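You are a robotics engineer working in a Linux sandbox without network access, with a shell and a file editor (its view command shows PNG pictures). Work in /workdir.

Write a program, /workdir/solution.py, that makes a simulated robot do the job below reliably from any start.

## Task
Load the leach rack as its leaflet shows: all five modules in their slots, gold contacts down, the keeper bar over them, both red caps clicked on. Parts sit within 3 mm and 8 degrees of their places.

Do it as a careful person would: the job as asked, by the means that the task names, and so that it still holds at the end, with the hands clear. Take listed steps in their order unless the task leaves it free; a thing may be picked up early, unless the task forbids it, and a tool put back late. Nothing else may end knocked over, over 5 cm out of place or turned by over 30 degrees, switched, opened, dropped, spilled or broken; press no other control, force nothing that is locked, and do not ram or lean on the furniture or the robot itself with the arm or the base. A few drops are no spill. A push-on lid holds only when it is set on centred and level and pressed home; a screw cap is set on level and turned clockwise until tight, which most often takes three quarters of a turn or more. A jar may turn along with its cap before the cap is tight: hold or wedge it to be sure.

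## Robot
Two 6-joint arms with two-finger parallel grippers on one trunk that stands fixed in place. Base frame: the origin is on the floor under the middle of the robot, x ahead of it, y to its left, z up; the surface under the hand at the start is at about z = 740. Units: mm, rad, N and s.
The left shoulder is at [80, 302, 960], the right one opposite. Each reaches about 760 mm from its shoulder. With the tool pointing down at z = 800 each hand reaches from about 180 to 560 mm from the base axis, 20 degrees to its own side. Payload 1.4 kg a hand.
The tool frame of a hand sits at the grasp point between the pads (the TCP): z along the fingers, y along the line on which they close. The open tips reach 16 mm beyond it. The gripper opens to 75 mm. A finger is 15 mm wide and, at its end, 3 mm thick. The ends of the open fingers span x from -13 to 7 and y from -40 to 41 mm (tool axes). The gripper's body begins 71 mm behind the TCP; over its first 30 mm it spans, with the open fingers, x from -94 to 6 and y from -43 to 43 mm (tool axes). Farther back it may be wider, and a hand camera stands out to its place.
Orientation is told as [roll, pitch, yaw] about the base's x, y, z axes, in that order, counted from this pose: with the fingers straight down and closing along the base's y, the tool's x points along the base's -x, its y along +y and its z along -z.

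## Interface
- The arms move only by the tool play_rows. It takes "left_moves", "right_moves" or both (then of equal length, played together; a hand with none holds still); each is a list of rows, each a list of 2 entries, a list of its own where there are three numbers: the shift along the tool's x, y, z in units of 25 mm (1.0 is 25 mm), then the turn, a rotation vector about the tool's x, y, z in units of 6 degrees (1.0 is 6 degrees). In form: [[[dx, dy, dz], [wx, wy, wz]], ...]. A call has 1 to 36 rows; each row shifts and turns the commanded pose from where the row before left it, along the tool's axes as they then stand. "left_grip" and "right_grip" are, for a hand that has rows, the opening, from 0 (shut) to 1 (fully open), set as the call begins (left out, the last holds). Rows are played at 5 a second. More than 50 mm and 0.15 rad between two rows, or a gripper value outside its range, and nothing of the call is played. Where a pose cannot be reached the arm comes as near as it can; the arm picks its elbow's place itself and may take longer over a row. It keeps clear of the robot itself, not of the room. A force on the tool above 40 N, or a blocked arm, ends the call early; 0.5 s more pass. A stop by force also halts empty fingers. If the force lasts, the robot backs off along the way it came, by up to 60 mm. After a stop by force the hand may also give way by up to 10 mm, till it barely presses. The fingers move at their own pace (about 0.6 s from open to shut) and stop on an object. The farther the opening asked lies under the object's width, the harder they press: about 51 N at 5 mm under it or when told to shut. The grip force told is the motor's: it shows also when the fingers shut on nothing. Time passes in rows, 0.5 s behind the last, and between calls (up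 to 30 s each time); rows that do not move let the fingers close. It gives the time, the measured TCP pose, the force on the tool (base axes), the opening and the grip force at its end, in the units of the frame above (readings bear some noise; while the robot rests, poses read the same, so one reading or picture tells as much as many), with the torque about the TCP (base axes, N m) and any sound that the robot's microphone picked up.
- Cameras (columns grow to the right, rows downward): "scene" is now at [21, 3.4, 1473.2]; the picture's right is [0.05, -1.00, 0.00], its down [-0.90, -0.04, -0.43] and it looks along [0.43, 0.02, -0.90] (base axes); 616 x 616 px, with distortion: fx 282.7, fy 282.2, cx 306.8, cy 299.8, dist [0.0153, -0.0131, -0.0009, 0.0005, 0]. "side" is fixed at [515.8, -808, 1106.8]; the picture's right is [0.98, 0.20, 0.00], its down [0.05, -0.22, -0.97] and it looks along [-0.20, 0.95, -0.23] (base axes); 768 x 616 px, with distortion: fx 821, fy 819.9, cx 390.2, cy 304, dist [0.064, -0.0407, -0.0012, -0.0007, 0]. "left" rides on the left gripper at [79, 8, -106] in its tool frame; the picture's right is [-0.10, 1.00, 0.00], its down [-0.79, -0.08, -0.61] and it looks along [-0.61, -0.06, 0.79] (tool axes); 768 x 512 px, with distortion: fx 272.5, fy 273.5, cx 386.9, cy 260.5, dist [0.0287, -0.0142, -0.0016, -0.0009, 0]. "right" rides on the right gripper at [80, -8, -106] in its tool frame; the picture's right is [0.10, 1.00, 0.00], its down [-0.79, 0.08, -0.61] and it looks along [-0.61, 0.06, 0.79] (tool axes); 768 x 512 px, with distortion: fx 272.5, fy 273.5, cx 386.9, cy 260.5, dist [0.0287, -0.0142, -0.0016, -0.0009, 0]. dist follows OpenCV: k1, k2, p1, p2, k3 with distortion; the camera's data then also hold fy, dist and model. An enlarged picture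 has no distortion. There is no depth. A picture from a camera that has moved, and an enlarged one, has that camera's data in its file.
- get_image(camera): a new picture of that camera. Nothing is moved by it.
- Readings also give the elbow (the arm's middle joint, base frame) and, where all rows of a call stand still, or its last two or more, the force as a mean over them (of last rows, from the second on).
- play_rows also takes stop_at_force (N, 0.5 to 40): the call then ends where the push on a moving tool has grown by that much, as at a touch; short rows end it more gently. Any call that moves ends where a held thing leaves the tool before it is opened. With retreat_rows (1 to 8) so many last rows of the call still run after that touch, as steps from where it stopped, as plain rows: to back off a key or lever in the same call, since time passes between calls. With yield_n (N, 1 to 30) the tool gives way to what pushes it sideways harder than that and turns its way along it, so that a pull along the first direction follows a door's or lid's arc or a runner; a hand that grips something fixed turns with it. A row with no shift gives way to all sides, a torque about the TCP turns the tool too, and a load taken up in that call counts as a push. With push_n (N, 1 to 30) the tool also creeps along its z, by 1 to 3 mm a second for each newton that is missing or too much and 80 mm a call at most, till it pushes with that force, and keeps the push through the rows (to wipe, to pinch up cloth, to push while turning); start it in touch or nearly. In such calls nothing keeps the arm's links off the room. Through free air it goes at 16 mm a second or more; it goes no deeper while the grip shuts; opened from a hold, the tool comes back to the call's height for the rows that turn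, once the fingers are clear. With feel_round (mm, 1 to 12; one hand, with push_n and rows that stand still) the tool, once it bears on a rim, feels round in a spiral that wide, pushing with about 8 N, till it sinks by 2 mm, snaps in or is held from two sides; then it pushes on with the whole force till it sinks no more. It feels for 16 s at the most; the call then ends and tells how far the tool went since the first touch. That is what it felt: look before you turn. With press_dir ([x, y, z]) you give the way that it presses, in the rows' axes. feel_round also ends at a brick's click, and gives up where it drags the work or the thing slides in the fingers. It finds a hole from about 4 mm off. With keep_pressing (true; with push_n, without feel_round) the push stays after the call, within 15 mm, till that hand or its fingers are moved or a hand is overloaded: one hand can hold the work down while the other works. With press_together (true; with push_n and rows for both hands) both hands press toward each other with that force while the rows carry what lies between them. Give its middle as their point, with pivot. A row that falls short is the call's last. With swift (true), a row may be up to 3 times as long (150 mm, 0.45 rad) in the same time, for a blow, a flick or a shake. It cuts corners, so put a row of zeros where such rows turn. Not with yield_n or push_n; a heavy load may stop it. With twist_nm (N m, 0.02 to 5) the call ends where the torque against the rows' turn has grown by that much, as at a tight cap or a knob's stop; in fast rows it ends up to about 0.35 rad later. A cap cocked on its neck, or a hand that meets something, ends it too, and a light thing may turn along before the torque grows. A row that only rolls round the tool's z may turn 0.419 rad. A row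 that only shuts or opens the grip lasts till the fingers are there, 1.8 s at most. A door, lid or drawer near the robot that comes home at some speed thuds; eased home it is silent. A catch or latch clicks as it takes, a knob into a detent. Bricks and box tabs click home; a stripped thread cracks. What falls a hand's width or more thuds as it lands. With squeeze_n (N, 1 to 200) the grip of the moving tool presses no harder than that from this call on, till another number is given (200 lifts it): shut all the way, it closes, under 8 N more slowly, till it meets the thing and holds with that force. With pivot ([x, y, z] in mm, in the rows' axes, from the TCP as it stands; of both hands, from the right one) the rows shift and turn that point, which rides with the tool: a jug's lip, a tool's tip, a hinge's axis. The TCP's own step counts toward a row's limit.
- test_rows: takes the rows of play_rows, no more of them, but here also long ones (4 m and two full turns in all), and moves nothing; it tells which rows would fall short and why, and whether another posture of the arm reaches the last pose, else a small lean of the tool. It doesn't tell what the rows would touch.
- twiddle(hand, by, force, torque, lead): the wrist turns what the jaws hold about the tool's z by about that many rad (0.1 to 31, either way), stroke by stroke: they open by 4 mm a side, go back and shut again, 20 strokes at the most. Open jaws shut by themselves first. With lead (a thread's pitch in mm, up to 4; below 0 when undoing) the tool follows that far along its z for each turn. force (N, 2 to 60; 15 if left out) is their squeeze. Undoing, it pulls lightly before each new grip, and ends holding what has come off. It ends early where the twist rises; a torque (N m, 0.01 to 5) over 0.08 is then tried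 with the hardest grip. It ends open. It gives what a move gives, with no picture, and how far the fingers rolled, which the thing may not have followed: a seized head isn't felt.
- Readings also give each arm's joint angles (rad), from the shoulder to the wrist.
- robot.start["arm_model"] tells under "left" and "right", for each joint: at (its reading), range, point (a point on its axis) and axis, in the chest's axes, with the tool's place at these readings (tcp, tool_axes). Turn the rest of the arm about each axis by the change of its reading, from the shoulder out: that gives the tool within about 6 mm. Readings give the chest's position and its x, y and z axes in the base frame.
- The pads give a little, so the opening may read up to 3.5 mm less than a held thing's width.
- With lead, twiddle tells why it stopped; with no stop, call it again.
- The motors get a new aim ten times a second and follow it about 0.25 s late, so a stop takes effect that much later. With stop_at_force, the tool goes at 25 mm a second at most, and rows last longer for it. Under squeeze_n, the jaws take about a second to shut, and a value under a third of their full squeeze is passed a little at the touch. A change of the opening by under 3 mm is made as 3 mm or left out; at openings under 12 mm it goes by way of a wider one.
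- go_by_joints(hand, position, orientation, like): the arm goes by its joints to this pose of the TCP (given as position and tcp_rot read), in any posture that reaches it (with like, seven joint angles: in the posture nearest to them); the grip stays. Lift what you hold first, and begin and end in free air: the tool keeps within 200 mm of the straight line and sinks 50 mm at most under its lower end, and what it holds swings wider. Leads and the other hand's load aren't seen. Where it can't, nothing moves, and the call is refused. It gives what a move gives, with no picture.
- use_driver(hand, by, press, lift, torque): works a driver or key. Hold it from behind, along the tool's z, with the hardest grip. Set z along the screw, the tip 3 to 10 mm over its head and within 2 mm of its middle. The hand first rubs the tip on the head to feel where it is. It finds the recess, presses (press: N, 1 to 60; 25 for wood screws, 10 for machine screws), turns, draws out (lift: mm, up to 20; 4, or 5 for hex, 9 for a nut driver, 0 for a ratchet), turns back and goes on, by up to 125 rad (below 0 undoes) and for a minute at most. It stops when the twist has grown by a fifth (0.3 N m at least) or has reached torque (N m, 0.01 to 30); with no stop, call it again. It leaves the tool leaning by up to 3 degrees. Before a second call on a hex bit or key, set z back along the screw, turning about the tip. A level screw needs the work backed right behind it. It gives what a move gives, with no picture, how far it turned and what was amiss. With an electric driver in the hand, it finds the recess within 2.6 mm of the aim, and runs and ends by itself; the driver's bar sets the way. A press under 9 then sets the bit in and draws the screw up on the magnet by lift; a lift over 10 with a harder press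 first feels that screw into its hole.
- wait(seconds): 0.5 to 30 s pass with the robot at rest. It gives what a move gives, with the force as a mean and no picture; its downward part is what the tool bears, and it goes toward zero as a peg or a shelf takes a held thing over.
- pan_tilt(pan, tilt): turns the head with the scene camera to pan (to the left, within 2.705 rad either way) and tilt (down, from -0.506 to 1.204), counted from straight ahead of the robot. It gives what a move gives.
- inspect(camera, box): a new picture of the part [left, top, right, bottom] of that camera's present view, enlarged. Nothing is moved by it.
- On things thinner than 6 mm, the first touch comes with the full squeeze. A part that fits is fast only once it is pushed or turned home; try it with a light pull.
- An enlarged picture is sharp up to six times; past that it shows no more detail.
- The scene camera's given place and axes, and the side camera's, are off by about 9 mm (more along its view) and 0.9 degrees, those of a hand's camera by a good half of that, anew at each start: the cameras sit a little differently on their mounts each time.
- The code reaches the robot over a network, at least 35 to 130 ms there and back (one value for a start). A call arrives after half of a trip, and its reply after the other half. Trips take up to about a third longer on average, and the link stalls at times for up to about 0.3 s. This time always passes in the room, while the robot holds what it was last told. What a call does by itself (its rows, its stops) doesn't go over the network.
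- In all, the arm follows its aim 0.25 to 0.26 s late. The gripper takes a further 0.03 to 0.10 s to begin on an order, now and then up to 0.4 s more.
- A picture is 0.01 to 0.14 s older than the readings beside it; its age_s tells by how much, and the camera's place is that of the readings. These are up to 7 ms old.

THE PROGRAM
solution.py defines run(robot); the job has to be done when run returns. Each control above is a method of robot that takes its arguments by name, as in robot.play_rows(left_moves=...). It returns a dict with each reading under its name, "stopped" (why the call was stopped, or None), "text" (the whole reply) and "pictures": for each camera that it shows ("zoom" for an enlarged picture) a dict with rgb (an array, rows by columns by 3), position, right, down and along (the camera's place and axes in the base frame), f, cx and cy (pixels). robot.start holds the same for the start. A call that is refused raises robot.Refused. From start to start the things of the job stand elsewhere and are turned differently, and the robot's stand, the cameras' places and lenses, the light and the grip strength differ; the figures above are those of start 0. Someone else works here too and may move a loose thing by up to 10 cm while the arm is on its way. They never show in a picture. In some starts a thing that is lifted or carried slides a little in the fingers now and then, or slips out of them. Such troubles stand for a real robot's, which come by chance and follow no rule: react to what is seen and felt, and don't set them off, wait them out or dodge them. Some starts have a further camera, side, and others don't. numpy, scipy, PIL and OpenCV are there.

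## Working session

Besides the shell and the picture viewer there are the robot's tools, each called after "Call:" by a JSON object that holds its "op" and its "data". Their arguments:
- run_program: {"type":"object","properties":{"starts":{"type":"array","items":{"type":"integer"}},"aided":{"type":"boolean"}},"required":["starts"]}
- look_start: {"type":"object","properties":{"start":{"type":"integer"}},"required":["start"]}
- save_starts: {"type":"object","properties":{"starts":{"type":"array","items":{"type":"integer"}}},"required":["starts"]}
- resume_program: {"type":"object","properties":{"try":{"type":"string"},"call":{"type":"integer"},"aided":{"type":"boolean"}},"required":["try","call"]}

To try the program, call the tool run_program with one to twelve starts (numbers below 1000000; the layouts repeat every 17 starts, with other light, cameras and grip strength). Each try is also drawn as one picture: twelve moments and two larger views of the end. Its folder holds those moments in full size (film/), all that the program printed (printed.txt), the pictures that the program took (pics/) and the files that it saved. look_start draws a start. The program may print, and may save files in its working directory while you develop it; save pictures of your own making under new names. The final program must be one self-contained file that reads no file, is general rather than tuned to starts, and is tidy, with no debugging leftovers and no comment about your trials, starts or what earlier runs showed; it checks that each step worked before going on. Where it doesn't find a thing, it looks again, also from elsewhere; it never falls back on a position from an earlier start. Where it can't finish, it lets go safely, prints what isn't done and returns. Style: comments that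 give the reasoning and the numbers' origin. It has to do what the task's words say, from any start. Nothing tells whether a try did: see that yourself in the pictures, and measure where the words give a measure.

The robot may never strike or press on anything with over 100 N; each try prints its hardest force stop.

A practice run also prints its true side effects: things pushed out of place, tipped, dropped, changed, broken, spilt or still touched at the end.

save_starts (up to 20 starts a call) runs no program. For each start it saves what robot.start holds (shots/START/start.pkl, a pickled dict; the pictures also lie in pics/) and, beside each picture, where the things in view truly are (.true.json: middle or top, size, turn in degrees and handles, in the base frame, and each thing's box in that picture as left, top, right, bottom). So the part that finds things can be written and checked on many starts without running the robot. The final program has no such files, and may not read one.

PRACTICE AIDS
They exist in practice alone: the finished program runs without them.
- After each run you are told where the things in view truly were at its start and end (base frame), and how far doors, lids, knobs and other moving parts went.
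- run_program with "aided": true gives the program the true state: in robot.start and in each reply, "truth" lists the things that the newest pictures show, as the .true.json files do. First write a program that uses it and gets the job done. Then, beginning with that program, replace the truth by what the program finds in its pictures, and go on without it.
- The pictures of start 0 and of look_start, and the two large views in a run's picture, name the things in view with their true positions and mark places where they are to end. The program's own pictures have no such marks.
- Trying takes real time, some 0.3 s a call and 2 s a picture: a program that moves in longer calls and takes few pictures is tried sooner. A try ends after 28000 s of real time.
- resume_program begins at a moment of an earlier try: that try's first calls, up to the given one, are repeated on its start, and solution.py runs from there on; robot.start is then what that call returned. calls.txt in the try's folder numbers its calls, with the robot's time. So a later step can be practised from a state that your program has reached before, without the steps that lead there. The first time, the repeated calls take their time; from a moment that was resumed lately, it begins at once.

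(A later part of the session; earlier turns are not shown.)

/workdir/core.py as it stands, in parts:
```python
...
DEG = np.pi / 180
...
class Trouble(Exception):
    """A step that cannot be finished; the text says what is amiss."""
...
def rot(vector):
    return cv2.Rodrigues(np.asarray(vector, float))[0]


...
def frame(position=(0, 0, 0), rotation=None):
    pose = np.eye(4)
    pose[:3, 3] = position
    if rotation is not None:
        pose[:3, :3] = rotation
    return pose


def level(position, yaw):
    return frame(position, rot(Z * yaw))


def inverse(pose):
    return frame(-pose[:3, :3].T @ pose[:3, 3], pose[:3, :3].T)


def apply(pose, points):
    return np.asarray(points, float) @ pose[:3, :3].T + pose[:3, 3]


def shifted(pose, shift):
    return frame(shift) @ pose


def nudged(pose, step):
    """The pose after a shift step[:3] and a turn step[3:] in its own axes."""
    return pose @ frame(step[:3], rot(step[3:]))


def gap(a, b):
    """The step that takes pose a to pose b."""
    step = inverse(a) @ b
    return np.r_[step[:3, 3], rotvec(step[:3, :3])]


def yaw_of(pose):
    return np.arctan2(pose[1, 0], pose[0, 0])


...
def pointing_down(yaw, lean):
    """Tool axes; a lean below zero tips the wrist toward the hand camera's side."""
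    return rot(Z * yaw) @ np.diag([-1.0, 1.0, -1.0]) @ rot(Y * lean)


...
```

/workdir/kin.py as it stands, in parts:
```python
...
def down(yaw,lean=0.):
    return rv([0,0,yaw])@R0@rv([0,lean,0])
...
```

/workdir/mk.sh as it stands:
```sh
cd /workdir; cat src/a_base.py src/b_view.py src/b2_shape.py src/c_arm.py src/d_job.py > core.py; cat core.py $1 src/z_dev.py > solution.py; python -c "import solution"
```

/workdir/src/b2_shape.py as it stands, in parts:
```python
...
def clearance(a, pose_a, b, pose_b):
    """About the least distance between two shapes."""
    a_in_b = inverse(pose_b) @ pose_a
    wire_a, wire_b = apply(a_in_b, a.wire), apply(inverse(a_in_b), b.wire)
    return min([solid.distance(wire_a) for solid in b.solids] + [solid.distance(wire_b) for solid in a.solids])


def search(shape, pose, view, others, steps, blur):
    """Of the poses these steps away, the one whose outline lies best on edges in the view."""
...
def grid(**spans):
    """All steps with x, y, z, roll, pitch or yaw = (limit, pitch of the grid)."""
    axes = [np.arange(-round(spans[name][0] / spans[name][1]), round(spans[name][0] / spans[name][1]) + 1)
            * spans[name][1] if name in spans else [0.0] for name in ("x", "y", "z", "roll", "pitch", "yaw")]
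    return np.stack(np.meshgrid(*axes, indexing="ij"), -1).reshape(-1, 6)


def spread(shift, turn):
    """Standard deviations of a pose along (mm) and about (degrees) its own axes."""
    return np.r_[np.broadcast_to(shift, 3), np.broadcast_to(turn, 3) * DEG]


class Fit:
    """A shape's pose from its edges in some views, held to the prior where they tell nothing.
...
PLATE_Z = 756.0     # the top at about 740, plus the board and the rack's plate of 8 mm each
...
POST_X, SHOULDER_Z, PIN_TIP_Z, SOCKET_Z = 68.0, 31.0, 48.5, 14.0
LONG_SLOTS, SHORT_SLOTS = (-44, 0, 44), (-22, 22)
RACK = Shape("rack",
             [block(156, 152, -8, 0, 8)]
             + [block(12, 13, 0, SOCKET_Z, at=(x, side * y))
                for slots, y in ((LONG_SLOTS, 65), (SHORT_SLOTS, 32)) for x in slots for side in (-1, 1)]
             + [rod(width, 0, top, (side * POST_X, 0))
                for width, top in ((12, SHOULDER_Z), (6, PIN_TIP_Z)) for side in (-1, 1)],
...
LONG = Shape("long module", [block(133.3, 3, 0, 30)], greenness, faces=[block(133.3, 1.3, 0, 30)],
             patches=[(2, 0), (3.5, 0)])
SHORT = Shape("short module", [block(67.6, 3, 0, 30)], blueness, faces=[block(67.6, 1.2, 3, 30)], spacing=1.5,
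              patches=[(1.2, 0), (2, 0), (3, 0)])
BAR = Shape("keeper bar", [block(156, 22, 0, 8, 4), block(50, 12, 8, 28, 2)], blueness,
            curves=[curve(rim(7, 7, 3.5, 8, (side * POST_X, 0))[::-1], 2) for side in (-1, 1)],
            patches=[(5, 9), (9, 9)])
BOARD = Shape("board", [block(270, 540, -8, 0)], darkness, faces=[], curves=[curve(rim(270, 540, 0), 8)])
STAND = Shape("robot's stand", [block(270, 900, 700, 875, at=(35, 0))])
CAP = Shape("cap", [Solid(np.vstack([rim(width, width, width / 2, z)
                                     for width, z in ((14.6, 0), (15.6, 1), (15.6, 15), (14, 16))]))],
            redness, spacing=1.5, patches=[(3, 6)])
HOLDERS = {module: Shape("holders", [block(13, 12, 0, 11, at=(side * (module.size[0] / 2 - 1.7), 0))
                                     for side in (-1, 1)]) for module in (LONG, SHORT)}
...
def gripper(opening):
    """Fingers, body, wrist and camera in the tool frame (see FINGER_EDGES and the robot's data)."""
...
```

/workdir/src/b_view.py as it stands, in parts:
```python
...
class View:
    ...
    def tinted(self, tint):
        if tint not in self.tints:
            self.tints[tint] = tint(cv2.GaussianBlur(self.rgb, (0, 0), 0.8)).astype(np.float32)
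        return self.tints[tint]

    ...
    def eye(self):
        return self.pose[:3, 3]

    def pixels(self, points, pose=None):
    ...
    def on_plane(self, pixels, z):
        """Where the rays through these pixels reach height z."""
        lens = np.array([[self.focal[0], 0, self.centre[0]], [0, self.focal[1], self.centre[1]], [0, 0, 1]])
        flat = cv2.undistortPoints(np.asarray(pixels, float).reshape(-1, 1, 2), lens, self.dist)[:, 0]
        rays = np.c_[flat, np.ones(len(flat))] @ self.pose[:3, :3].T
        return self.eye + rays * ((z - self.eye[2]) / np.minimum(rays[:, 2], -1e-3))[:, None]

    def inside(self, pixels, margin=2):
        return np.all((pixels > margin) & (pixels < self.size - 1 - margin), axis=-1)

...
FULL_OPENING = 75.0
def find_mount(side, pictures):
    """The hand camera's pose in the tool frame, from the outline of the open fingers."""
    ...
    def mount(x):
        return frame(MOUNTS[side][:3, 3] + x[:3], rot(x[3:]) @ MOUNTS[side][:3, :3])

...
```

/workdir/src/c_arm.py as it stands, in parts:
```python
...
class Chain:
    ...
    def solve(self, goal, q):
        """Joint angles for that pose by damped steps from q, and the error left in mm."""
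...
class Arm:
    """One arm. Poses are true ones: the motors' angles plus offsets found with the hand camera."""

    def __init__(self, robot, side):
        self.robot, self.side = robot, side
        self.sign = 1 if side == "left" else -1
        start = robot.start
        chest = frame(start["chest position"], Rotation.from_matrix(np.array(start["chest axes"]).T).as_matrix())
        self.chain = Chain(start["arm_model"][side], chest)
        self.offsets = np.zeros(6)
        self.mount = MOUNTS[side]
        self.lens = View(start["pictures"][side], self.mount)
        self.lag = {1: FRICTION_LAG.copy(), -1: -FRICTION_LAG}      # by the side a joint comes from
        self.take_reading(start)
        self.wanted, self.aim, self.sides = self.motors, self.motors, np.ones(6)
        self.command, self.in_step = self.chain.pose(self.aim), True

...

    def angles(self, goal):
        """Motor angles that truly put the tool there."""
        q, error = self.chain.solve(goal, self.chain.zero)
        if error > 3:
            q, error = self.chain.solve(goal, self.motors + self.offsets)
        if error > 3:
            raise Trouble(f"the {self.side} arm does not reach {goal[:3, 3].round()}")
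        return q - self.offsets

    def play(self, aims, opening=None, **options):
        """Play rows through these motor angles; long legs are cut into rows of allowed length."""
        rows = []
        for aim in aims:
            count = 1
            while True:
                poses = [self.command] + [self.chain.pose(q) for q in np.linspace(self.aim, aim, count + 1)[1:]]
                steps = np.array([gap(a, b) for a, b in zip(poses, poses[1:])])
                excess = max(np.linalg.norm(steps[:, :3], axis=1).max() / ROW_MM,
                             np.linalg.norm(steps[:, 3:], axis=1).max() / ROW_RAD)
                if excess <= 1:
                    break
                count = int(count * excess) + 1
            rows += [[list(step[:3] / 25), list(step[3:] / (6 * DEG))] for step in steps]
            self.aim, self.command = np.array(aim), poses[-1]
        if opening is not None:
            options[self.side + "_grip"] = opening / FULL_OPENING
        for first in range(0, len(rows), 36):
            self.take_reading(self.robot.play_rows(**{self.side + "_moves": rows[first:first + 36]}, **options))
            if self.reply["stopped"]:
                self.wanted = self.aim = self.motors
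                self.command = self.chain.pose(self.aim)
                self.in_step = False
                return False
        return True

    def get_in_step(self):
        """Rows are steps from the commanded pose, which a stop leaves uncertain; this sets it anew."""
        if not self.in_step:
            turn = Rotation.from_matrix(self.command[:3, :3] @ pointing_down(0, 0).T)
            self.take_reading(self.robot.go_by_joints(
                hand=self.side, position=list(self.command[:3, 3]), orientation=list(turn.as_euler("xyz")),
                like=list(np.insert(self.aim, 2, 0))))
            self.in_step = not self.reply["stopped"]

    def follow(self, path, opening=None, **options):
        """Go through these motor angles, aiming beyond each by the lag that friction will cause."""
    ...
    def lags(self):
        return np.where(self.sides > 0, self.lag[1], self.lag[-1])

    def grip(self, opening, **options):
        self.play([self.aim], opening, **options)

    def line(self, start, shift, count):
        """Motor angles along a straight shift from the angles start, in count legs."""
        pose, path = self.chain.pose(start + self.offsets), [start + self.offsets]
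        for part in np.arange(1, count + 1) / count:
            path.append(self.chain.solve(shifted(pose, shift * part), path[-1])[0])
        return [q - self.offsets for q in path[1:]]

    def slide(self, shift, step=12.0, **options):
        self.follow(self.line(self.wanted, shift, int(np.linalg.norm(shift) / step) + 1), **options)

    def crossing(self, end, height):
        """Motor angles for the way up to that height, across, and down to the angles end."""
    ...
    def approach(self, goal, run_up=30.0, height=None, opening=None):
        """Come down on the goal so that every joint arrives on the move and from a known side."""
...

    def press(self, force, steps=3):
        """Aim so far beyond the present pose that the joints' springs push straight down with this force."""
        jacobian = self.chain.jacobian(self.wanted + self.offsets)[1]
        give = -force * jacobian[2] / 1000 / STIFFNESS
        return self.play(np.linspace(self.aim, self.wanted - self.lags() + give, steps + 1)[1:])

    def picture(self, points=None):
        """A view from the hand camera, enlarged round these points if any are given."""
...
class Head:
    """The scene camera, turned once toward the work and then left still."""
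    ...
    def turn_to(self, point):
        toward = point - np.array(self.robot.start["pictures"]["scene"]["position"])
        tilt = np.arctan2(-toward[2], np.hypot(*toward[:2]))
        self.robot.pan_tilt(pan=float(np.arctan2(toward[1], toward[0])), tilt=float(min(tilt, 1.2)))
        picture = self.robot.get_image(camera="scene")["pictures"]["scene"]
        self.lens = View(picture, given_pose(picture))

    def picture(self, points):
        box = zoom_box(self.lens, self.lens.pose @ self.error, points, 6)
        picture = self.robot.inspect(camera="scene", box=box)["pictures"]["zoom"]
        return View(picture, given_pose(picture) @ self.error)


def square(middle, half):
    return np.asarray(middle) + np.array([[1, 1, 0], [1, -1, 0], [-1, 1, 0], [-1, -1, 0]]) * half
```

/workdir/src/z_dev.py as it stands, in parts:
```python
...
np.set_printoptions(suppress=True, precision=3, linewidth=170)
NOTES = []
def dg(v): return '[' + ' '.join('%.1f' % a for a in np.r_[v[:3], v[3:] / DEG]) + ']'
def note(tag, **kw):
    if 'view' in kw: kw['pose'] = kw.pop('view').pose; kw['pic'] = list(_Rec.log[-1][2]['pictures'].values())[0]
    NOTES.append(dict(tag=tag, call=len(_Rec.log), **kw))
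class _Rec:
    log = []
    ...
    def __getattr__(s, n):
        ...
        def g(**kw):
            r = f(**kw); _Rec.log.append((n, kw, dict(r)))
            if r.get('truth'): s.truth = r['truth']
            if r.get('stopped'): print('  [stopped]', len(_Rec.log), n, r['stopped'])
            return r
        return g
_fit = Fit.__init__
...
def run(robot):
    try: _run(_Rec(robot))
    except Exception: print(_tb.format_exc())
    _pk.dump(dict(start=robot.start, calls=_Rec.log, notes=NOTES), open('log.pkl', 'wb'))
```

```bash
cd /workdir && cat > src/d_job.py <<'E'

# ---------------------------------------------------------------- finding things

def blobs(shape, view, z):
    """Level poses at height z for each patch of the shape's tint that has about its length."""
    image = view.tinted(shape.tint)
    scale = view.scale(view.on_plane(view.size / 2, z))[0]
    poses = []
    for threshold, thinnest in shape.patches:
        mask = cv2.morphologyEx((image > threshold).astype(np.uint8), cv2.MORPH_CLOSE, disc(4 * scale))
        mask = cv2.morphologyEx(mask, cv2.MORPH_OPEN, disc(thinnest * scale))
        for contour in cv2.findContours(mask, cv2.RETR_LIST, cv2.CHAIN_APPROX_NONE)[0]:
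            if len(contour) < shape.size[0] * scale:
                continue
            ground = view.on_plane(contour[:, 0], z + shape.corners[:, 2].mean())
            middle, (length, width), angle = cv2.minAreaRect(ground[:, :2].astype(np.float32))
            if width > length:
                length, width, angle = width, length, angle + 90
            # Seen at a slant, a thing's height adds to both its length and its width.
            if 0.7 * shape.size[0] < length < shape.size[0] + 1.3 * shape.size[2] + 6 \
                    and width < shape.size[1] + 1.3 * shape.size[2] + 6:
                if all(np.hypot(*(pose[:2, 3] - middle)) > 3 for pose in poses):
                    poses.append(level([*middle, z], angle * DEG))
    return poses


def disc(width):
    return cv2.getStructuringElement(cv2.MORPH_ELLIPSE, (int(width) | 1,) * 2)


def settle(shape, pose, view, others, span, doubt):
    """Search within span mm of the pose, coarsely and then finely, and fit the best place."""
    start = pose
    while True:
        step = max(span / 8, 0.8)
        turn = step / shape.size[0] * 2
        turns = {} if shape is CAP else {"yaw": (min(4 * turn, 0.25), min(turn, 0.06))}
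        start = search(shape, start, view, others, grid(x=(span, step), y=(span, step), **turns), step)
        if step < 1.6:
            return Fit(shape, pose, doubt, [view], others, start)
        span = 2.5 * step


def best_of(fits):
    return max(fits, key=lambda fit: sum(fit.share))


# ---------------------------------------------------------------- the job

# The leaflet's steps in their order, as poses in the rack's frame. Within a step the far seat,
# which is the hardest to reach, gets the first choice of the parts.
SEATS = ([(LONG, level([x, 0, 0], 90 * DEG)) for x in LONG_SLOTS[::-1]]
         + [(SHORT, level([x, 0, 0], 90 * DEG)) for x in SHORT_SLOTS[::-1]]
         + [(BAR, level([0, 0, SHOULDER_Z], 0))]
         + [(CAP, level([side * POST_X, 0, SHOULDER_Z + 8], 0)) for side in (1, -1)])
MODULES = len(LONG_SLOTS + SHORT_SLOTS)

# How each thing is handled: the width gripped, the opening to let it go, how far it sinks from
# first touch, and its grips, the best first. A grip is the height of the fingertips over the
# thing's origin, their distance from its middle, and the opening with which they come down.
Handling = collections.namedtuple("Handling", "width free sink grips")
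HANDLING = {LONG: Handling(3, 13, SOCKET_Z, [(16, 0, 28), (16, 20, 28), (16, 40, 28), (16, 0, 15)]),
            SHORT: Handling(3, 13, SOCKET_Z, [(16, 0, 28), (16, 12, 28), (16, 0, 15)]),
            BAR: Handling(12, 28, PIN_TIP_Z - SHOULDER_Z, [(12, 0, 38), (12, 12, 38), (17, 0, 26)]),
            CAP: Handling(15.6, 28, PIN_TIP_Z - SHOULDER_Z - 8, [(5, 0, 36), (5, 0, 27), (9.5, 0, 36), (9.5, 0, 27)]),
            RACK: Handling(12, 36, 0, [(18, POST_X, 36), (22, POST_X, 28)])}
LEANS = (-12, -22, -32, 0, 15, -42)     # at -12 degrees a push on the fingertips hardly loads the wrist
Plan = collections.namedtuple("Plan", "cost arm pose seat grasp opening")
TIP = np.array([0.5, 0, 15.5])      # the middle of the fingers' ends in the tool frame


def grasp_of(tip, lean, offset):
    """The tool in a part's frame, its camera toward -x, with the lowest corner of the fingers at height tip."""
    turn = pointing_down(0, lean)
    return frame(np.array([-offset, 0, tip + 6.5 * abs(np.sin(lean))]) - turn @ TIP, turn)


def turned(shape, pose):
    """The poses in which the part looks the same."""
    count = 12 if shape is CAP else 2
    return [pose @ level([0, 0, 0], 2 * np.pi * k / count) for k in range(count)]


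def between_pads(held):
    """The held pose after the pads have laid the part's y axis along their own."""
    across = held[:3, 1] * np.sign(held[1, 1])
    turn = rot(np.cross(across, Y)) @ held[:3, :3]
    middle = apply(held, Z * 15) * [1, 0, 1]
    return frame(middle - turn @ Z * 15, turn)


def ends_off(shape, place, pose):
    """How far the two ends of a part at this pose lie from those of its place, in the place's axes."""
    ends = np.outer([-1, 1], X) * (0 if shape is CAP else shape.size[0] / 2)
    return apply(inverse(place) @ pose, ends) - ends


class Job:
    def __init__(self, robot):
        self.robot = robot
        out_of_step = set()
        self.arms = [Arm(robot, side, out_of_step) for side in ("left", "right")]
        self.head = Head(robot)
        self.rack = self.board = None
        self.loose = []         # (shape, pose) of the parts that lie about
        self.seated = []        # (shape, pose in the rack's frame)
        self.holders = []       # (shape, pose) of the blocks in which the modules stood
        self.drawn = 0          # how far the rack has been drawn toward the robot

    # ------------------------------------------------------------ getting to know the place

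    @property
    def travel_height(self):
        """A module hangs 33 mm under the TCP, and the bar's handle stands 59 mm over the plate."""
        return (PLATE_Z if self.rack is None else self.rack[2, 3]) + 108

    def park(self, arm):
        """Beside the board and well over the things there, out of the scene camera's way."""
        goal = frame([290, arm.sign * 440, 960], pointing_down(arm.sign * 20 * DEG, 0))
        if np.linalg.norm(arm.pose[:3, 3] - goal[:3, 3]) > 30:
            arm.follow(arm.crossing(arm.angles(goal), self.travel_height + 20))
        arm.get_in_step()

    def search_rack(self, z, doubt):
        for x, y in itertools.product((470, 340, 600), (0, 200, -200)):
            view = self.head.picture(square([x, y, z], 220))
            for pose in blobs(RACK, view, z):
                close = self.head.picture(square(pose[:3, 3], 110))
                fit = best_of(settle(RACK, pose @ level([0, 0, 0], turn), close, [], 10, doubt)
                              for turn in (0, 90 * DEG))
                if fit.share[0] > 0.7:
                    return max(turned(RACK, fit.pose), key=lambda pose: pose[0, 0])
        raise Trouble("the rack is not to be seen")

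    def calibrate(self):
        """Find the joints' offsets, the cameras' true poses and the rack's, from looks at the rack."""
        by_head = self.search_rack(PLATE_Z, spread(15, 2))
        # The scene camera errs most along its view, so the table's height is the better guess there.
        spot = self.head.lens.on_plane(self.head.lens.pixels(by_head[:3, 3]), PLATE_Z)[0]
        self.rack = guess = level(spot, yaw_of(by_head))
        sights = self.sights = []
        middles = [arm.angles(frame([400, arm.sign * 150, 820], pointing_down(0, 0))) for arm in self.arms]

        def adjust():
            def misfit(x):
                rack = level(guess[:3, 3] + x[12:15], yaw_of(guess) + x[15])
                off = [gap(rack, self.arms[i].chain.pose(q + x[6 * i:6 * i + 6]) @ self.arms[i].mount @ seen)
                       for i, q, seen in sights]
                # The offsets may turn the tool by degrees, but they shift it by some millimetres only.
                shifts = [gap(arm.chain.pose(q), arm.chain.pose(q + x[6 * i:6 * i + 6]))[:3]
                          for i, (arm, q) in enumerate(zip(self.arms, middles))]
                return np.r_[(np.array(off) / spread(0.7, 0.2)).ravel(), x[:12] / 0.06, np.ravel(shifts) / 5,
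                             x[12:] / [15, 15, 10, 0.02]]

            x = least_squares(misfit, np.zeros(16), x_scale="jac").x
            self.arms[0].offsets, self.arms[1].offsets = x[:6], x[6:12]
            self.rack = level(guess[:3, 3] + x[12:15], yaw_of(guess) + x[15])
            self.residual = misfit(x)[:-22].reshape(-1, 6) * spread(0.7, 0.2)

        for index, arm in enumerate(self.arms):
            pictures, before = [], len(sights)
            for yaw, leans, distance in ((0, (-5, -20, -35), 270), (-45, (0, -15, -30, -40), 240),
                                         (-90, (-10, -25, -40), 230), (-75, (-35, -45), 200),
                                         (-20, (-35, -45), 200), (30, (-15, -30, -40), 230)):
                goals = (self.viewpoint(arm, self.rack[:3, 3], arm.sign * yaw, lean, distance) for lean in leans)
                goal = next((goal for goal in goals if self.strain(arm, goal, FULL_OPENING, []) < np.inf), None)
                if goal is None:
                    continue
                arm.approach(goal, height=self.travel_height + 20, opening=FULL_OPENING)
                view = arm.picture()
                pictures.append(arm.last_picture)
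                if len(pictures) == 1:
                    arm.mount = find_mount(arm.side, pictures)
                    view.pose = arm.pose @ arm.mount
                for rise in (0, -20, 20):
                    fit = settle(RACK, shifted(self.rack, Z * rise), view, [], 45, spread(20, 5))
                    fit = Fit(RACK, fit.pose, spread(20, 5), [view], reaches=(6, 3, 3, 1.5, 0.8, 0.8))
                    if fit.share[0] > 0.8:
                        sights.append((index, arm.motors, inverse(view.pose) @ fit.pose))
                        adjust()
                        break
            if len(sights) - before < 2:
                raise Trouble(f"the {arm.side} hand's camera does not make out the rack")
            arm.mount = find_mount(arm.side, pictures)
            adjust()
            self.park(arm)

        def head_misfit(x):
            moved = nudged(self.head.lens.pose, x) @ inverse(self.head.lens.pose) @ by_head
            return np.r_[gap(self.rack, moved) / spread([0.2, 0.2, 0.7], [0.3, 0.3, 0.1]), x / spread([10, 10, 20], 1)]

        self.head.error = nudged(np.eye(4), least_squares(head_misfit, np.zeros(6)).x)
        board = self.rack @ frame([0, 0, -8])
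        view = self.head.picture(square(board[:3, 3], 330))
        self.board = settle(BOARD, board, view, [], 80, spread([50, 50, 0.1], [0.01, 0.01, 10])).pose

    def viewpoint(self, arm, point, yaw, lean, distance):
        """A tool pose, well over the rack's height, from which the hand camera has a free view of the point."""
        turn = pointing_down(yaw * DEG, lean * DEG)
        # The view is free from the picture's top down to the fingertips, 33 degrees off the tool's z.
        goal = frame(point - turn @ (arm.mount[:3, 3] + distance * (rot(-Y * 19 * DEG) @ Z)), turn)
        goal[2, 3] = max(goal[2, 3], self.rack[2, 3] + 90)
        return goal

    def floor(self, point):
        """The height of what a thing at this place would stand on."""
        for shape, pose in ((RACK, self.rack), (BOARD, self.board)):
            if np.all(np.abs(apply(inverse(pose), point)[:2]) < shape.size[:2] / 2):
                return pose[2, 3]
        return self.board[2, 3] - 8

    def surroundings(self, rack=None, without=None):
        """All that is known to stand about, as (shape, pose)."""
        rack = self.rack if rack is None else rack
        things = [(RACK, rack)] + [(shape, rack @ seat) for shape, seat in self.seated]
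        return things + [(shape, pose) for shape, pose in self.loose if pose is not without] + self.holders

    def spot_parts(self, view):
        """Replace what is known of the loose parts in this view by what it shows."""
        fixed = [(RACK, self.rack)] + [(shape, self.rack @ seat) for shape, seat in self.seated]
        self.loose = [(shape, pose) for shape, pose in self.loose
                      if not view.inside(view.pixels(apply(pose, shape.corners)), 8).all()]
        for shape in (BAR, CAP, LONG, SHORT):
            found = []
            for pose in blobs(shape, view, self.board[2, 3]):
                pixel = view.pixels(pose[:3, 3])
                pose[:3, 3] = view.on_plane(pixel, self.floor(pose[:3, 3]))[0]
                others = fixed + ([(HOLDERS[shape], pose)] if shape in HOLDERS else [])
                tilt = 5 if shape is BAR else 0.5       # the bar may hang over the board's edge
                fit = settle(shape, pose, view, others, 8, spread([8, 8, 0.7], [tilt, tilt, 8]))
                if fit.share[0] > 0.55 and view.inside(view.pixels(apply(fit.pose, shape.corners))).all():
                    found.append(fit)
            for fit in sorted(found, key=lambda fit: -fit.share[0]):
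                if all(clearance(shape, fit.pose, other, pose) > 0 for other, pose in self.loose + fixed[1:]):
                    self.loose.append((shape, fit.pose))
                    if shape in HOLDERS and all(np.hypot(*gap(fit.pose, pose)[:2]) > 20 for _, pose in self.holders):
                        self.holders.append((HOLDERS[shape], fit.pose))

    def survey(self, wanted):
        """Look over the board, and round it while fewer parts are known than wanted lists."""
        tiles = [(0, y) for y in (-180, 180, 0)] + list(itertools.product((-110, 110), (-90, 90, -270, 270)))
        for number, (x, y) in enumerate(tiles):
            if number >= 3 and self.knows(wanted):
                break
            self.spot_parts(self.head.picture(square(apply(self.board, [x, y, 0]), 150)))
        say('survey', [(shape.name, pose[:3, 3].round()) for shape, pose in self.loose])

    def knows(self, wanted):
        have = [shape for shape, _ in self.loose]
        return all(have.count(shape) >= wanted.count(shape) for shape in wanted)

    def take_stock(self):
        """With the hands out of the way, see where the rack stands and how many seats are filled."""
        for arm in self.arms:
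            self.park(arm)
        standing = spread([4, 4, 0.01], [0.01, 0.01, 2])
        view = self.head.picture(square(self.rack[:3, 3] + Z * 20, 105))
        fit = settle(RACK, self.rack, view, self.surroundings()[1:], 10, standing)
        if fit.share[0] < 0.6:
            raise Trouble("rack lost")
        self.rack = fit.pose
        expected = SEATS[:len(self.seated) + 1]
        self.seated = []
        for shape, seat in expected:
            others = [(RACK, self.rack)] + [(kind, self.rack @ place) for kind, place in expected if place is not seat]
            doubt = spread([0.3, 0.3, 3], 0.5) if shape is CAP else spread([3, 0.5, 3], [1, 3, 0.5])
            fit = Fit(shape, self.rack @ seat, doubt, [view], others)
            off = ends_off(shape, self.rack @ seat, fit.pose)
            if seat is expected[-1][1]: say('  check', len(_Rec.log), shape.name, off.ravel().round(1), np.round(fit.share, 2))
            if fit.share[0] < 0.55:
                break
            if off[:, 2].max() > (1 if shape is CAP else 2.5):
                self.loose = [(shape, fit.pose)] + [pair for pair in self.loose if pair[0] is not shape]
                break
            self.seated.append((shape, seat))

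    # ------------------------------------------------------------ choosing hand and grip

    def strain(self, arm, goal, opening, things):
        """How hard a tool pose is on reach, joint limits and elbow room; infinite where it won't do."""
        q, error = arm.chain.solve(shifted(goal, Z * 45), arm.chain.zero)
        margin = np.minimum(q - arm.chain.low, arm.chain.high - q)
        if error > 0.1 or margin[2] < 0.25 or margin.min() < 0.12:
            return np.inf
        hand = gripper(opening)
        room = min([clearance(hand, goal, STAND, np.eye(4)) - 12]
                   + [clearance(hand, goal, shape, pose) for shape, pose in things
                      if np.linalg.norm(pose[:3, 3] - goal[:3, 3]) < 130 + shape.size[:2].max() / 2])
        if room < 1:
            return np.inf
        return (0.5 / margin[2]) ** 2 + (0.15 / np.delete(margin, 2).min()) ** 2 + (3 / room) ** 2

    def plan(self, shape, pose, seat, rack):
        """The easiest way to take the part from its pose to its seat in a rack standing there, or None."""
        how = HANDLING[shape]
        at_start = self.surroundings(without=pose) + [(BOARD, self.board)]
        at_seat = self.surroundings(rack, without=pose)
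        best = Plan(np.inf, *[None] * 5)
        for (rank, (tip, offset, opening)), lean, arm in itertools.product(enumerate(how.grips), LEANS, self.arms):
            cost = ((lean + 12) / 22) ** 2 + 0.3 * rank
            if cost > best.cost:
                continue
            grasp = grasp_of(tip, lean * DEG, offset)
            putting, end = min(((self.strain(arm, rack @ way @ grasp, how.free, at_seat), way)
                                for way in turned(shape, seat)), key=lambda pair: pair[0])
            if cost + putting < best.cost:
                taking, start = min(((self.strain(arm, way @ grasp, opening, at_start), way)
                                     for way in turned(shape, pose)), key=lambda pair: pair[0])
                if cost + putting + taking < best.cost:
                    best = Plan(cost + putting + taking, arm, start, end, grasp, opening)
        return best

    def choose(self, shape, seat, rack):
        """The easiest plan for any of the loose parts that belong in this seat, and that part's pose."""
        plans = [(self.plan(shape, pose, seat, rack), pose) for kind, pose in self.loose if kind is shape]
        return min(plans, key=lambda pair: pair[0].cost, default=(Plan(np.inf, *[None] * 5), None))

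    # ------------------------------------------------------------ taking and seating a part

    def take(self, shape, plan, others):
        """Grip the part; gives its pose in the tool frame."""
        arm, pose, width = plan.arm, plan.pose, HANDLING[shape].width
        say(shape.name, arm.side, round(plan.cost, 2), pose[:3, 3].round(), 'lean', round(np.arcsin(plan.grasp[0, 2]) / DEG), plan.grasp[:3, 3].round(1), plan.opening,
              'yaws', round(yaw_of(plan.pose) / DEG), round(yaw_of(plan.seat) / DEG))
        doubt = spread([4, 6, 1.5], {BAR: 5, CAP: 0.5}.get(shape, [1, 0.3, 4]))
        views = []
        for rise in (60, 0, 0, 0):
            arm.approach(shifted(pose @ plan.grasp, Z * rise), 30 if rise else 38,
                         self.travel_height if rise else None, plan.opening)
            views[1:] = [arm.picture(np.vstack([square(corner, 15) for corner in apply(pose, shape.corners)]))]
            fit = settle(shape, pose, views[-1], others, 12 if rise else 5, doubt)
            # The first look and the latest lie apart, so together they tell the distance.
            fit = Fit(shape, plan.pose, doubt, views, others, fit.pose)
            pose = fit.pose
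            off = gap(pose @ frame(plan.grasp[:3, 3]), arm.pose @ frame(rotation=plan.grasp[:3, :3].T))
            say('   take', len(_Rec.log), rise, dg(off), np.round(fit.share, 2), dg(gap(plan.pose, pose)))
            if fit.share[-1] < 0.4:
                raise Trouble(f"the {shape.name} is not where it was")
            if not rise and np.all(np.abs(off[:3]) < [2.5, 2, 1.5]):
                break
        arm.grip(0)
        if not width - 4 < arm.opening < width + 2:
            arm.grip(plan.opening)
            raise Trouble(f"the fingers missed the {shape.name}")
        return inverse(arm.pose) @ pose

    def release(self, arm, shape):
        """Take the push off, open the fingers and draw them straight up."""
        arm.wanted = arm.motors
        arm.follow([arm.wanted])
        arm.grip(HANDLING[shape].free)
        arm.slide(Z * 40)

    def measure(self, arm, shape, held):
        """The rack and the held part as they now are, in this arm's reckoning."""
        if arm.opening < HANDLING[shape].width / 2 - 0.5:
            raise Trouble(f"the {shape.name} has slipped out of the fingers")
        part = arm.pose @ held
        near = arm.picture(np.vstack([apply(self.rack, RACK.corners), apply(part, shape.corners)]))
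        far = self.head.picture(square(self.rack[:3, 3] + Z * 30, 105))
        far.hiding = near.hiding
        hidden = self.surroundings()[1:] + [(shape, part)]
        by_hand = settle(RACK, self.rack, near, hidden, 6, spread([4, 4, 1.5], [0.5, 0.5, 2]))
        by_head = settle(RACK, self.rack, far, hidden, 6, spread([4, 4, 0.01], [0.01, 0.01, 2]))
        if by_hand.share[0] < 0.5 or by_head.share[0] < 0.5:
            raise Trouble("the rack is not where it was")
        self.rack, rack = by_head.pose, by_hand.pose
        far.pose = rack @ inverse(self.rack) @ far.pose
        hidden = self.surroundings(rack)
        # The pads fix the part sideways; in their plane it may have slid or turned.
        steps = grid(x=(10, 1), z=(8, 1), pitch=(8 * DEG, 2 * DEG))
        doubt = spread([1.5, 0.3, 1] if shape is CAP else [3, 0.3, 2], [0.4, 2, 0.4])
        fit = Fit(shape, part, doubt, [near, far], hidden)
        slid = Fit(shape, part, doubt, [near, far], hidden, search(shape, part, far if shape in HOLDERS else near, hidden, steps, 1.0))
        if sum(slid.share) > sum(fit.share) + 0.15:
            fit = slid
        say('   measure', len(_Rec.log), np.round(by_hand.share + by_head.share, 2), dg(gap(self.rack, rack)), np.round(fit.share, 2), dg(gap(part, fit.pose)), 'slid' * (fit is slid))
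        return rack, inverse(arm.pose) @ fit.pose

    def lower(self, shape, plan, gripped):
        """Bring the held part over its seat, by sight, and let it down into it."""
        arm, how, rack, held = plan.arm, HANDLING[shape], self.rack, gripped
        for attempt in range(12):
            rise = how.sink + (4 if attempt else 20)
            hover = shifted(plan.seat, Z * rise)
            arm.approach(rack @ hover @ inverse(held), height=None if attempt else self.travel_height)
            rack, held = self.measure(arm, shape, gripped)
            off = ends_off(shape, rack @ hover, arm.pose @ held)
            say('  hover', off.ravel().round(1))
            if not attempt or np.any(np.abs(off) > np.array([0.9, 0.9, 2]) + 0.05 * attempt):
                continue
            arm.slide(-Z * (rise + 2), step=7)
            if arm.heard("snap"):
                return
            rack, held = self.measure(arm, shape, gripped)
            say('  down', dg(gap(rack @ plan.seat, arm.pose @ held)), arm.reply[arm.side + '_contact_force'])
            # A part that has missed stays up by its whole sink, at one end at least.
            if ends_off(shape, rack @ plan.seat, arm.pose @ held)[:, 2].max() < 0.45 * how.sink + (1.5 if shape is CAP else 0):
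                return
        raise Trouble(f"the {shape.name} does not go into its place")

    def click(self, arm):
        """Press the held cap down by steps till it snaps; more than that could pry it off again."""
        for force in (7, 10, 13, 16, 20):
            if arm.heard("snap"):
                break
            arm.press(force)
            say('  press', force, arm.reply[arm.side + '_contact_force'], arm.heard("snap"))

    def load(self, shape, seat):
        plan, pose = self.choose(shape, seat, self.rack)
        if plan.arm is None:
            raise Trouble(f"no {shape.name} is within reach")
        arm = plan.arm
        self.loose = [pair for pair in self.loose if pair[1] is not pose]
        held = between_pads(self.take(shape, plan, self.surroundings()))
        origin = arm.pose
        try:
            # A cap that sits on its post already only needs the push.
            if shape is not CAP or np.linalg.norm((self.rack @ seat - pose)[:3, 3]) > 4:
                self.lower(shape, plan, held)
        except Trouble:
            if arm.opening > 1:
                arm.approach(origin, 38, self.travel_height)
                self.release(arm, shape)
            raise
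        try:
            if shape is CAP:
                self.click(arm)
        finally:
            self.release(arm, shape)

    def place_rack(self, seats, choices):
        """Draw the rack nearer by its post, or slide it back, as little from its place as these seats allow."""
        def moved(drawn):
            return shifted(self.rack, X * (self.drawn - drawn))

        def hardest(drawn):
            others = self.loose + self.holders
            if any(clearance(RACK, moved(way), *thing) < 3 for thing in others for way in np.linspace(self.drawn, drawn, 4)[1:]) and drawn != self.drawn:
                return np.inf
            return max(min(self.choose(shape, seat, moved(drawn))[0].cost, 99) for shape, seat in seats)

        costs = {}
        for drawn in choices:
            costs[drawn] = hardest(drawn)
            if costs[drawn] < 3.4:
                break
        drawn = min(costs, key=costs.get)
        say('place_rack', costs)
        if drawn == self.drawn:
            return
        things = self.surroundings()
        plans = []
        for (tip, offset, opening), lean, arm in itertools.product(HANDLING[RACK].grips, LEANS, self.arms):
            grasp = grasp_of(tip, lean * DEG, offset)
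            cost = ((lean + 12) / 22) ** 2 + self.strain(arm, self.rack @ grasp, opening, things) \
                + self.strain(arm, moved(drawn) @ grasp, opening, [])
            plans.append(Plan(cost, arm, self.rack, np.eye(4), grasp, opening))
        plan = min(plans, key=lambda plan: plan.cost)
        if plan.cost == np.inf:
            raise Trouble("the rack's post is out of reach")
        held = self.take(RACK, plan, things[1:])
        try:
            plan.arm.slide(X * (self.drawn - drawn), step=6)
        finally:
            shift = (plan.arm.pose @ held)[:3, 3] - self.rack[:3, 3]
            self.rack, self.drawn = shifted(self.rack, shift * [1, 1, 0]), drawn
            self.release(plan.arm, RACK)
        self.take_stock()
        say('rack now', self.rack[:3, 3], yaw_of(self.rack) / DEG)

    def work(self):
        setbacks = 0
        while True:
            self.take_stock()
            done = len(self.seated)
            if done == len(SEATS):
                return
            wanted = [shape for shape, _ in SEATS[done:]]
            if not self.knows(wanted):
                self.survey(wanted)
            try:
                if done == 0:
                    self.place_rack([SEATS[0], SEATS[len(LONG_SLOTS)]], (0, 35, 60, 75))
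                elif done == MODULES and self.drawn > 35:
                    self.place_rack(SEATS[MODULES:MODULES + 2], (35,))
                self.load(*SEATS[done])
            except Trouble as trouble:
                print('TROUBLE', len(_Rec.log), trouble)
                setbacks += 1
                if setbacks > 3:
                    raise
                self.loose = []


def run(robot):
    job = Job(robot)
    for arm in job.arms:
        job.park(arm)
    job.head.turn_to(np.array([470, 0, PLATE_Z]))
    job.calibrate()
    say(job.rack[:3, 3], round(yaw_of(job.rack) / DEG, 1), [a.offsets.round(3) for a in job.arms], 'residual', dg(np.sqrt((job.residual ** 2).mean(0))))
    job.work()
    print('DONE')
E
python - <<'E'
p='src/c_arm.py';s=open(p).read()
s=s.replace("def __init__(self, robot, side):\n        self.robot, self.side = robot, side","def __init__(self, robot, side, out_of_step):\n        self.robot, self.side, self.out_of_step = robot, side, out_of_step")
s=s.replace("self.command, self.in_step = self.chain.pose(self.aim), True","self.command = self.chain.pose(self.aim)")
s=s.replace("                self.in_step = False\n","                self.out_of_step.update((\"left\", \"right\"))\n")
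s=s.replace("if not self.in_step:","if self.side in self.out_of_step:").replace("""            self.in_step = not self.reply["stopped"]
""","""            if not self.reply["stopped"]:
                self.out_of_step.remove(self.side)
""").replace("which a stop leaves uncertain; this","which a stop leaves uncertain in both arms; this")
s=s.replace('''    def angles(self, goal):''','''    def heard(self, sound):
        """Whether the latest call picked up this sound."""
        return any(line.startswith("heard") and sound in line for line in self.reply["text"].splitlines())

    def angles(self, goal):''')
s=s.replace("def press(self, force, steps=3):","def press(self, force):").replace("return self.play(np.linspace(self.aim, self.wanted - self.lags() + give, steps + 1)[1:])","""if not self.play([self.wanted - self.lags() + give] * 2):
            raise Trouble(f"the {self.side} arm was stopped: {self.reply['stopped']}")""")
open(p,'w').write(s)
p='src/z_dev.py';s=open(p).read()
s=s.replace("NOTES = []\n","NOTES = []\nSAID = []\ndef say(*a): SAID.append(' '.join(map(str, a)))\n_print = print\ndef print(*a): say(*a); _print(*a)\n",1)
s=s.replace("            return r\n","            for l in r.get('text', '').splitlines():\n                if l.startswith('heard'): (say if 'snap' in l else print)('  [%d %s]' % (len(_Rec.log), l))\n            return r\n")
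s=s.replace("print(_tb.format_exc())","print(_tb.format_exc()[-330:])")
s=s.replace("    _pk.dump(","    open('said.txt', 'w').write('\\n'.join(SAID) + '\\n')\n    _pk.dump(")
open(p,'w').write(s)
E
sh mk.sh
```

```text
(no output)
```

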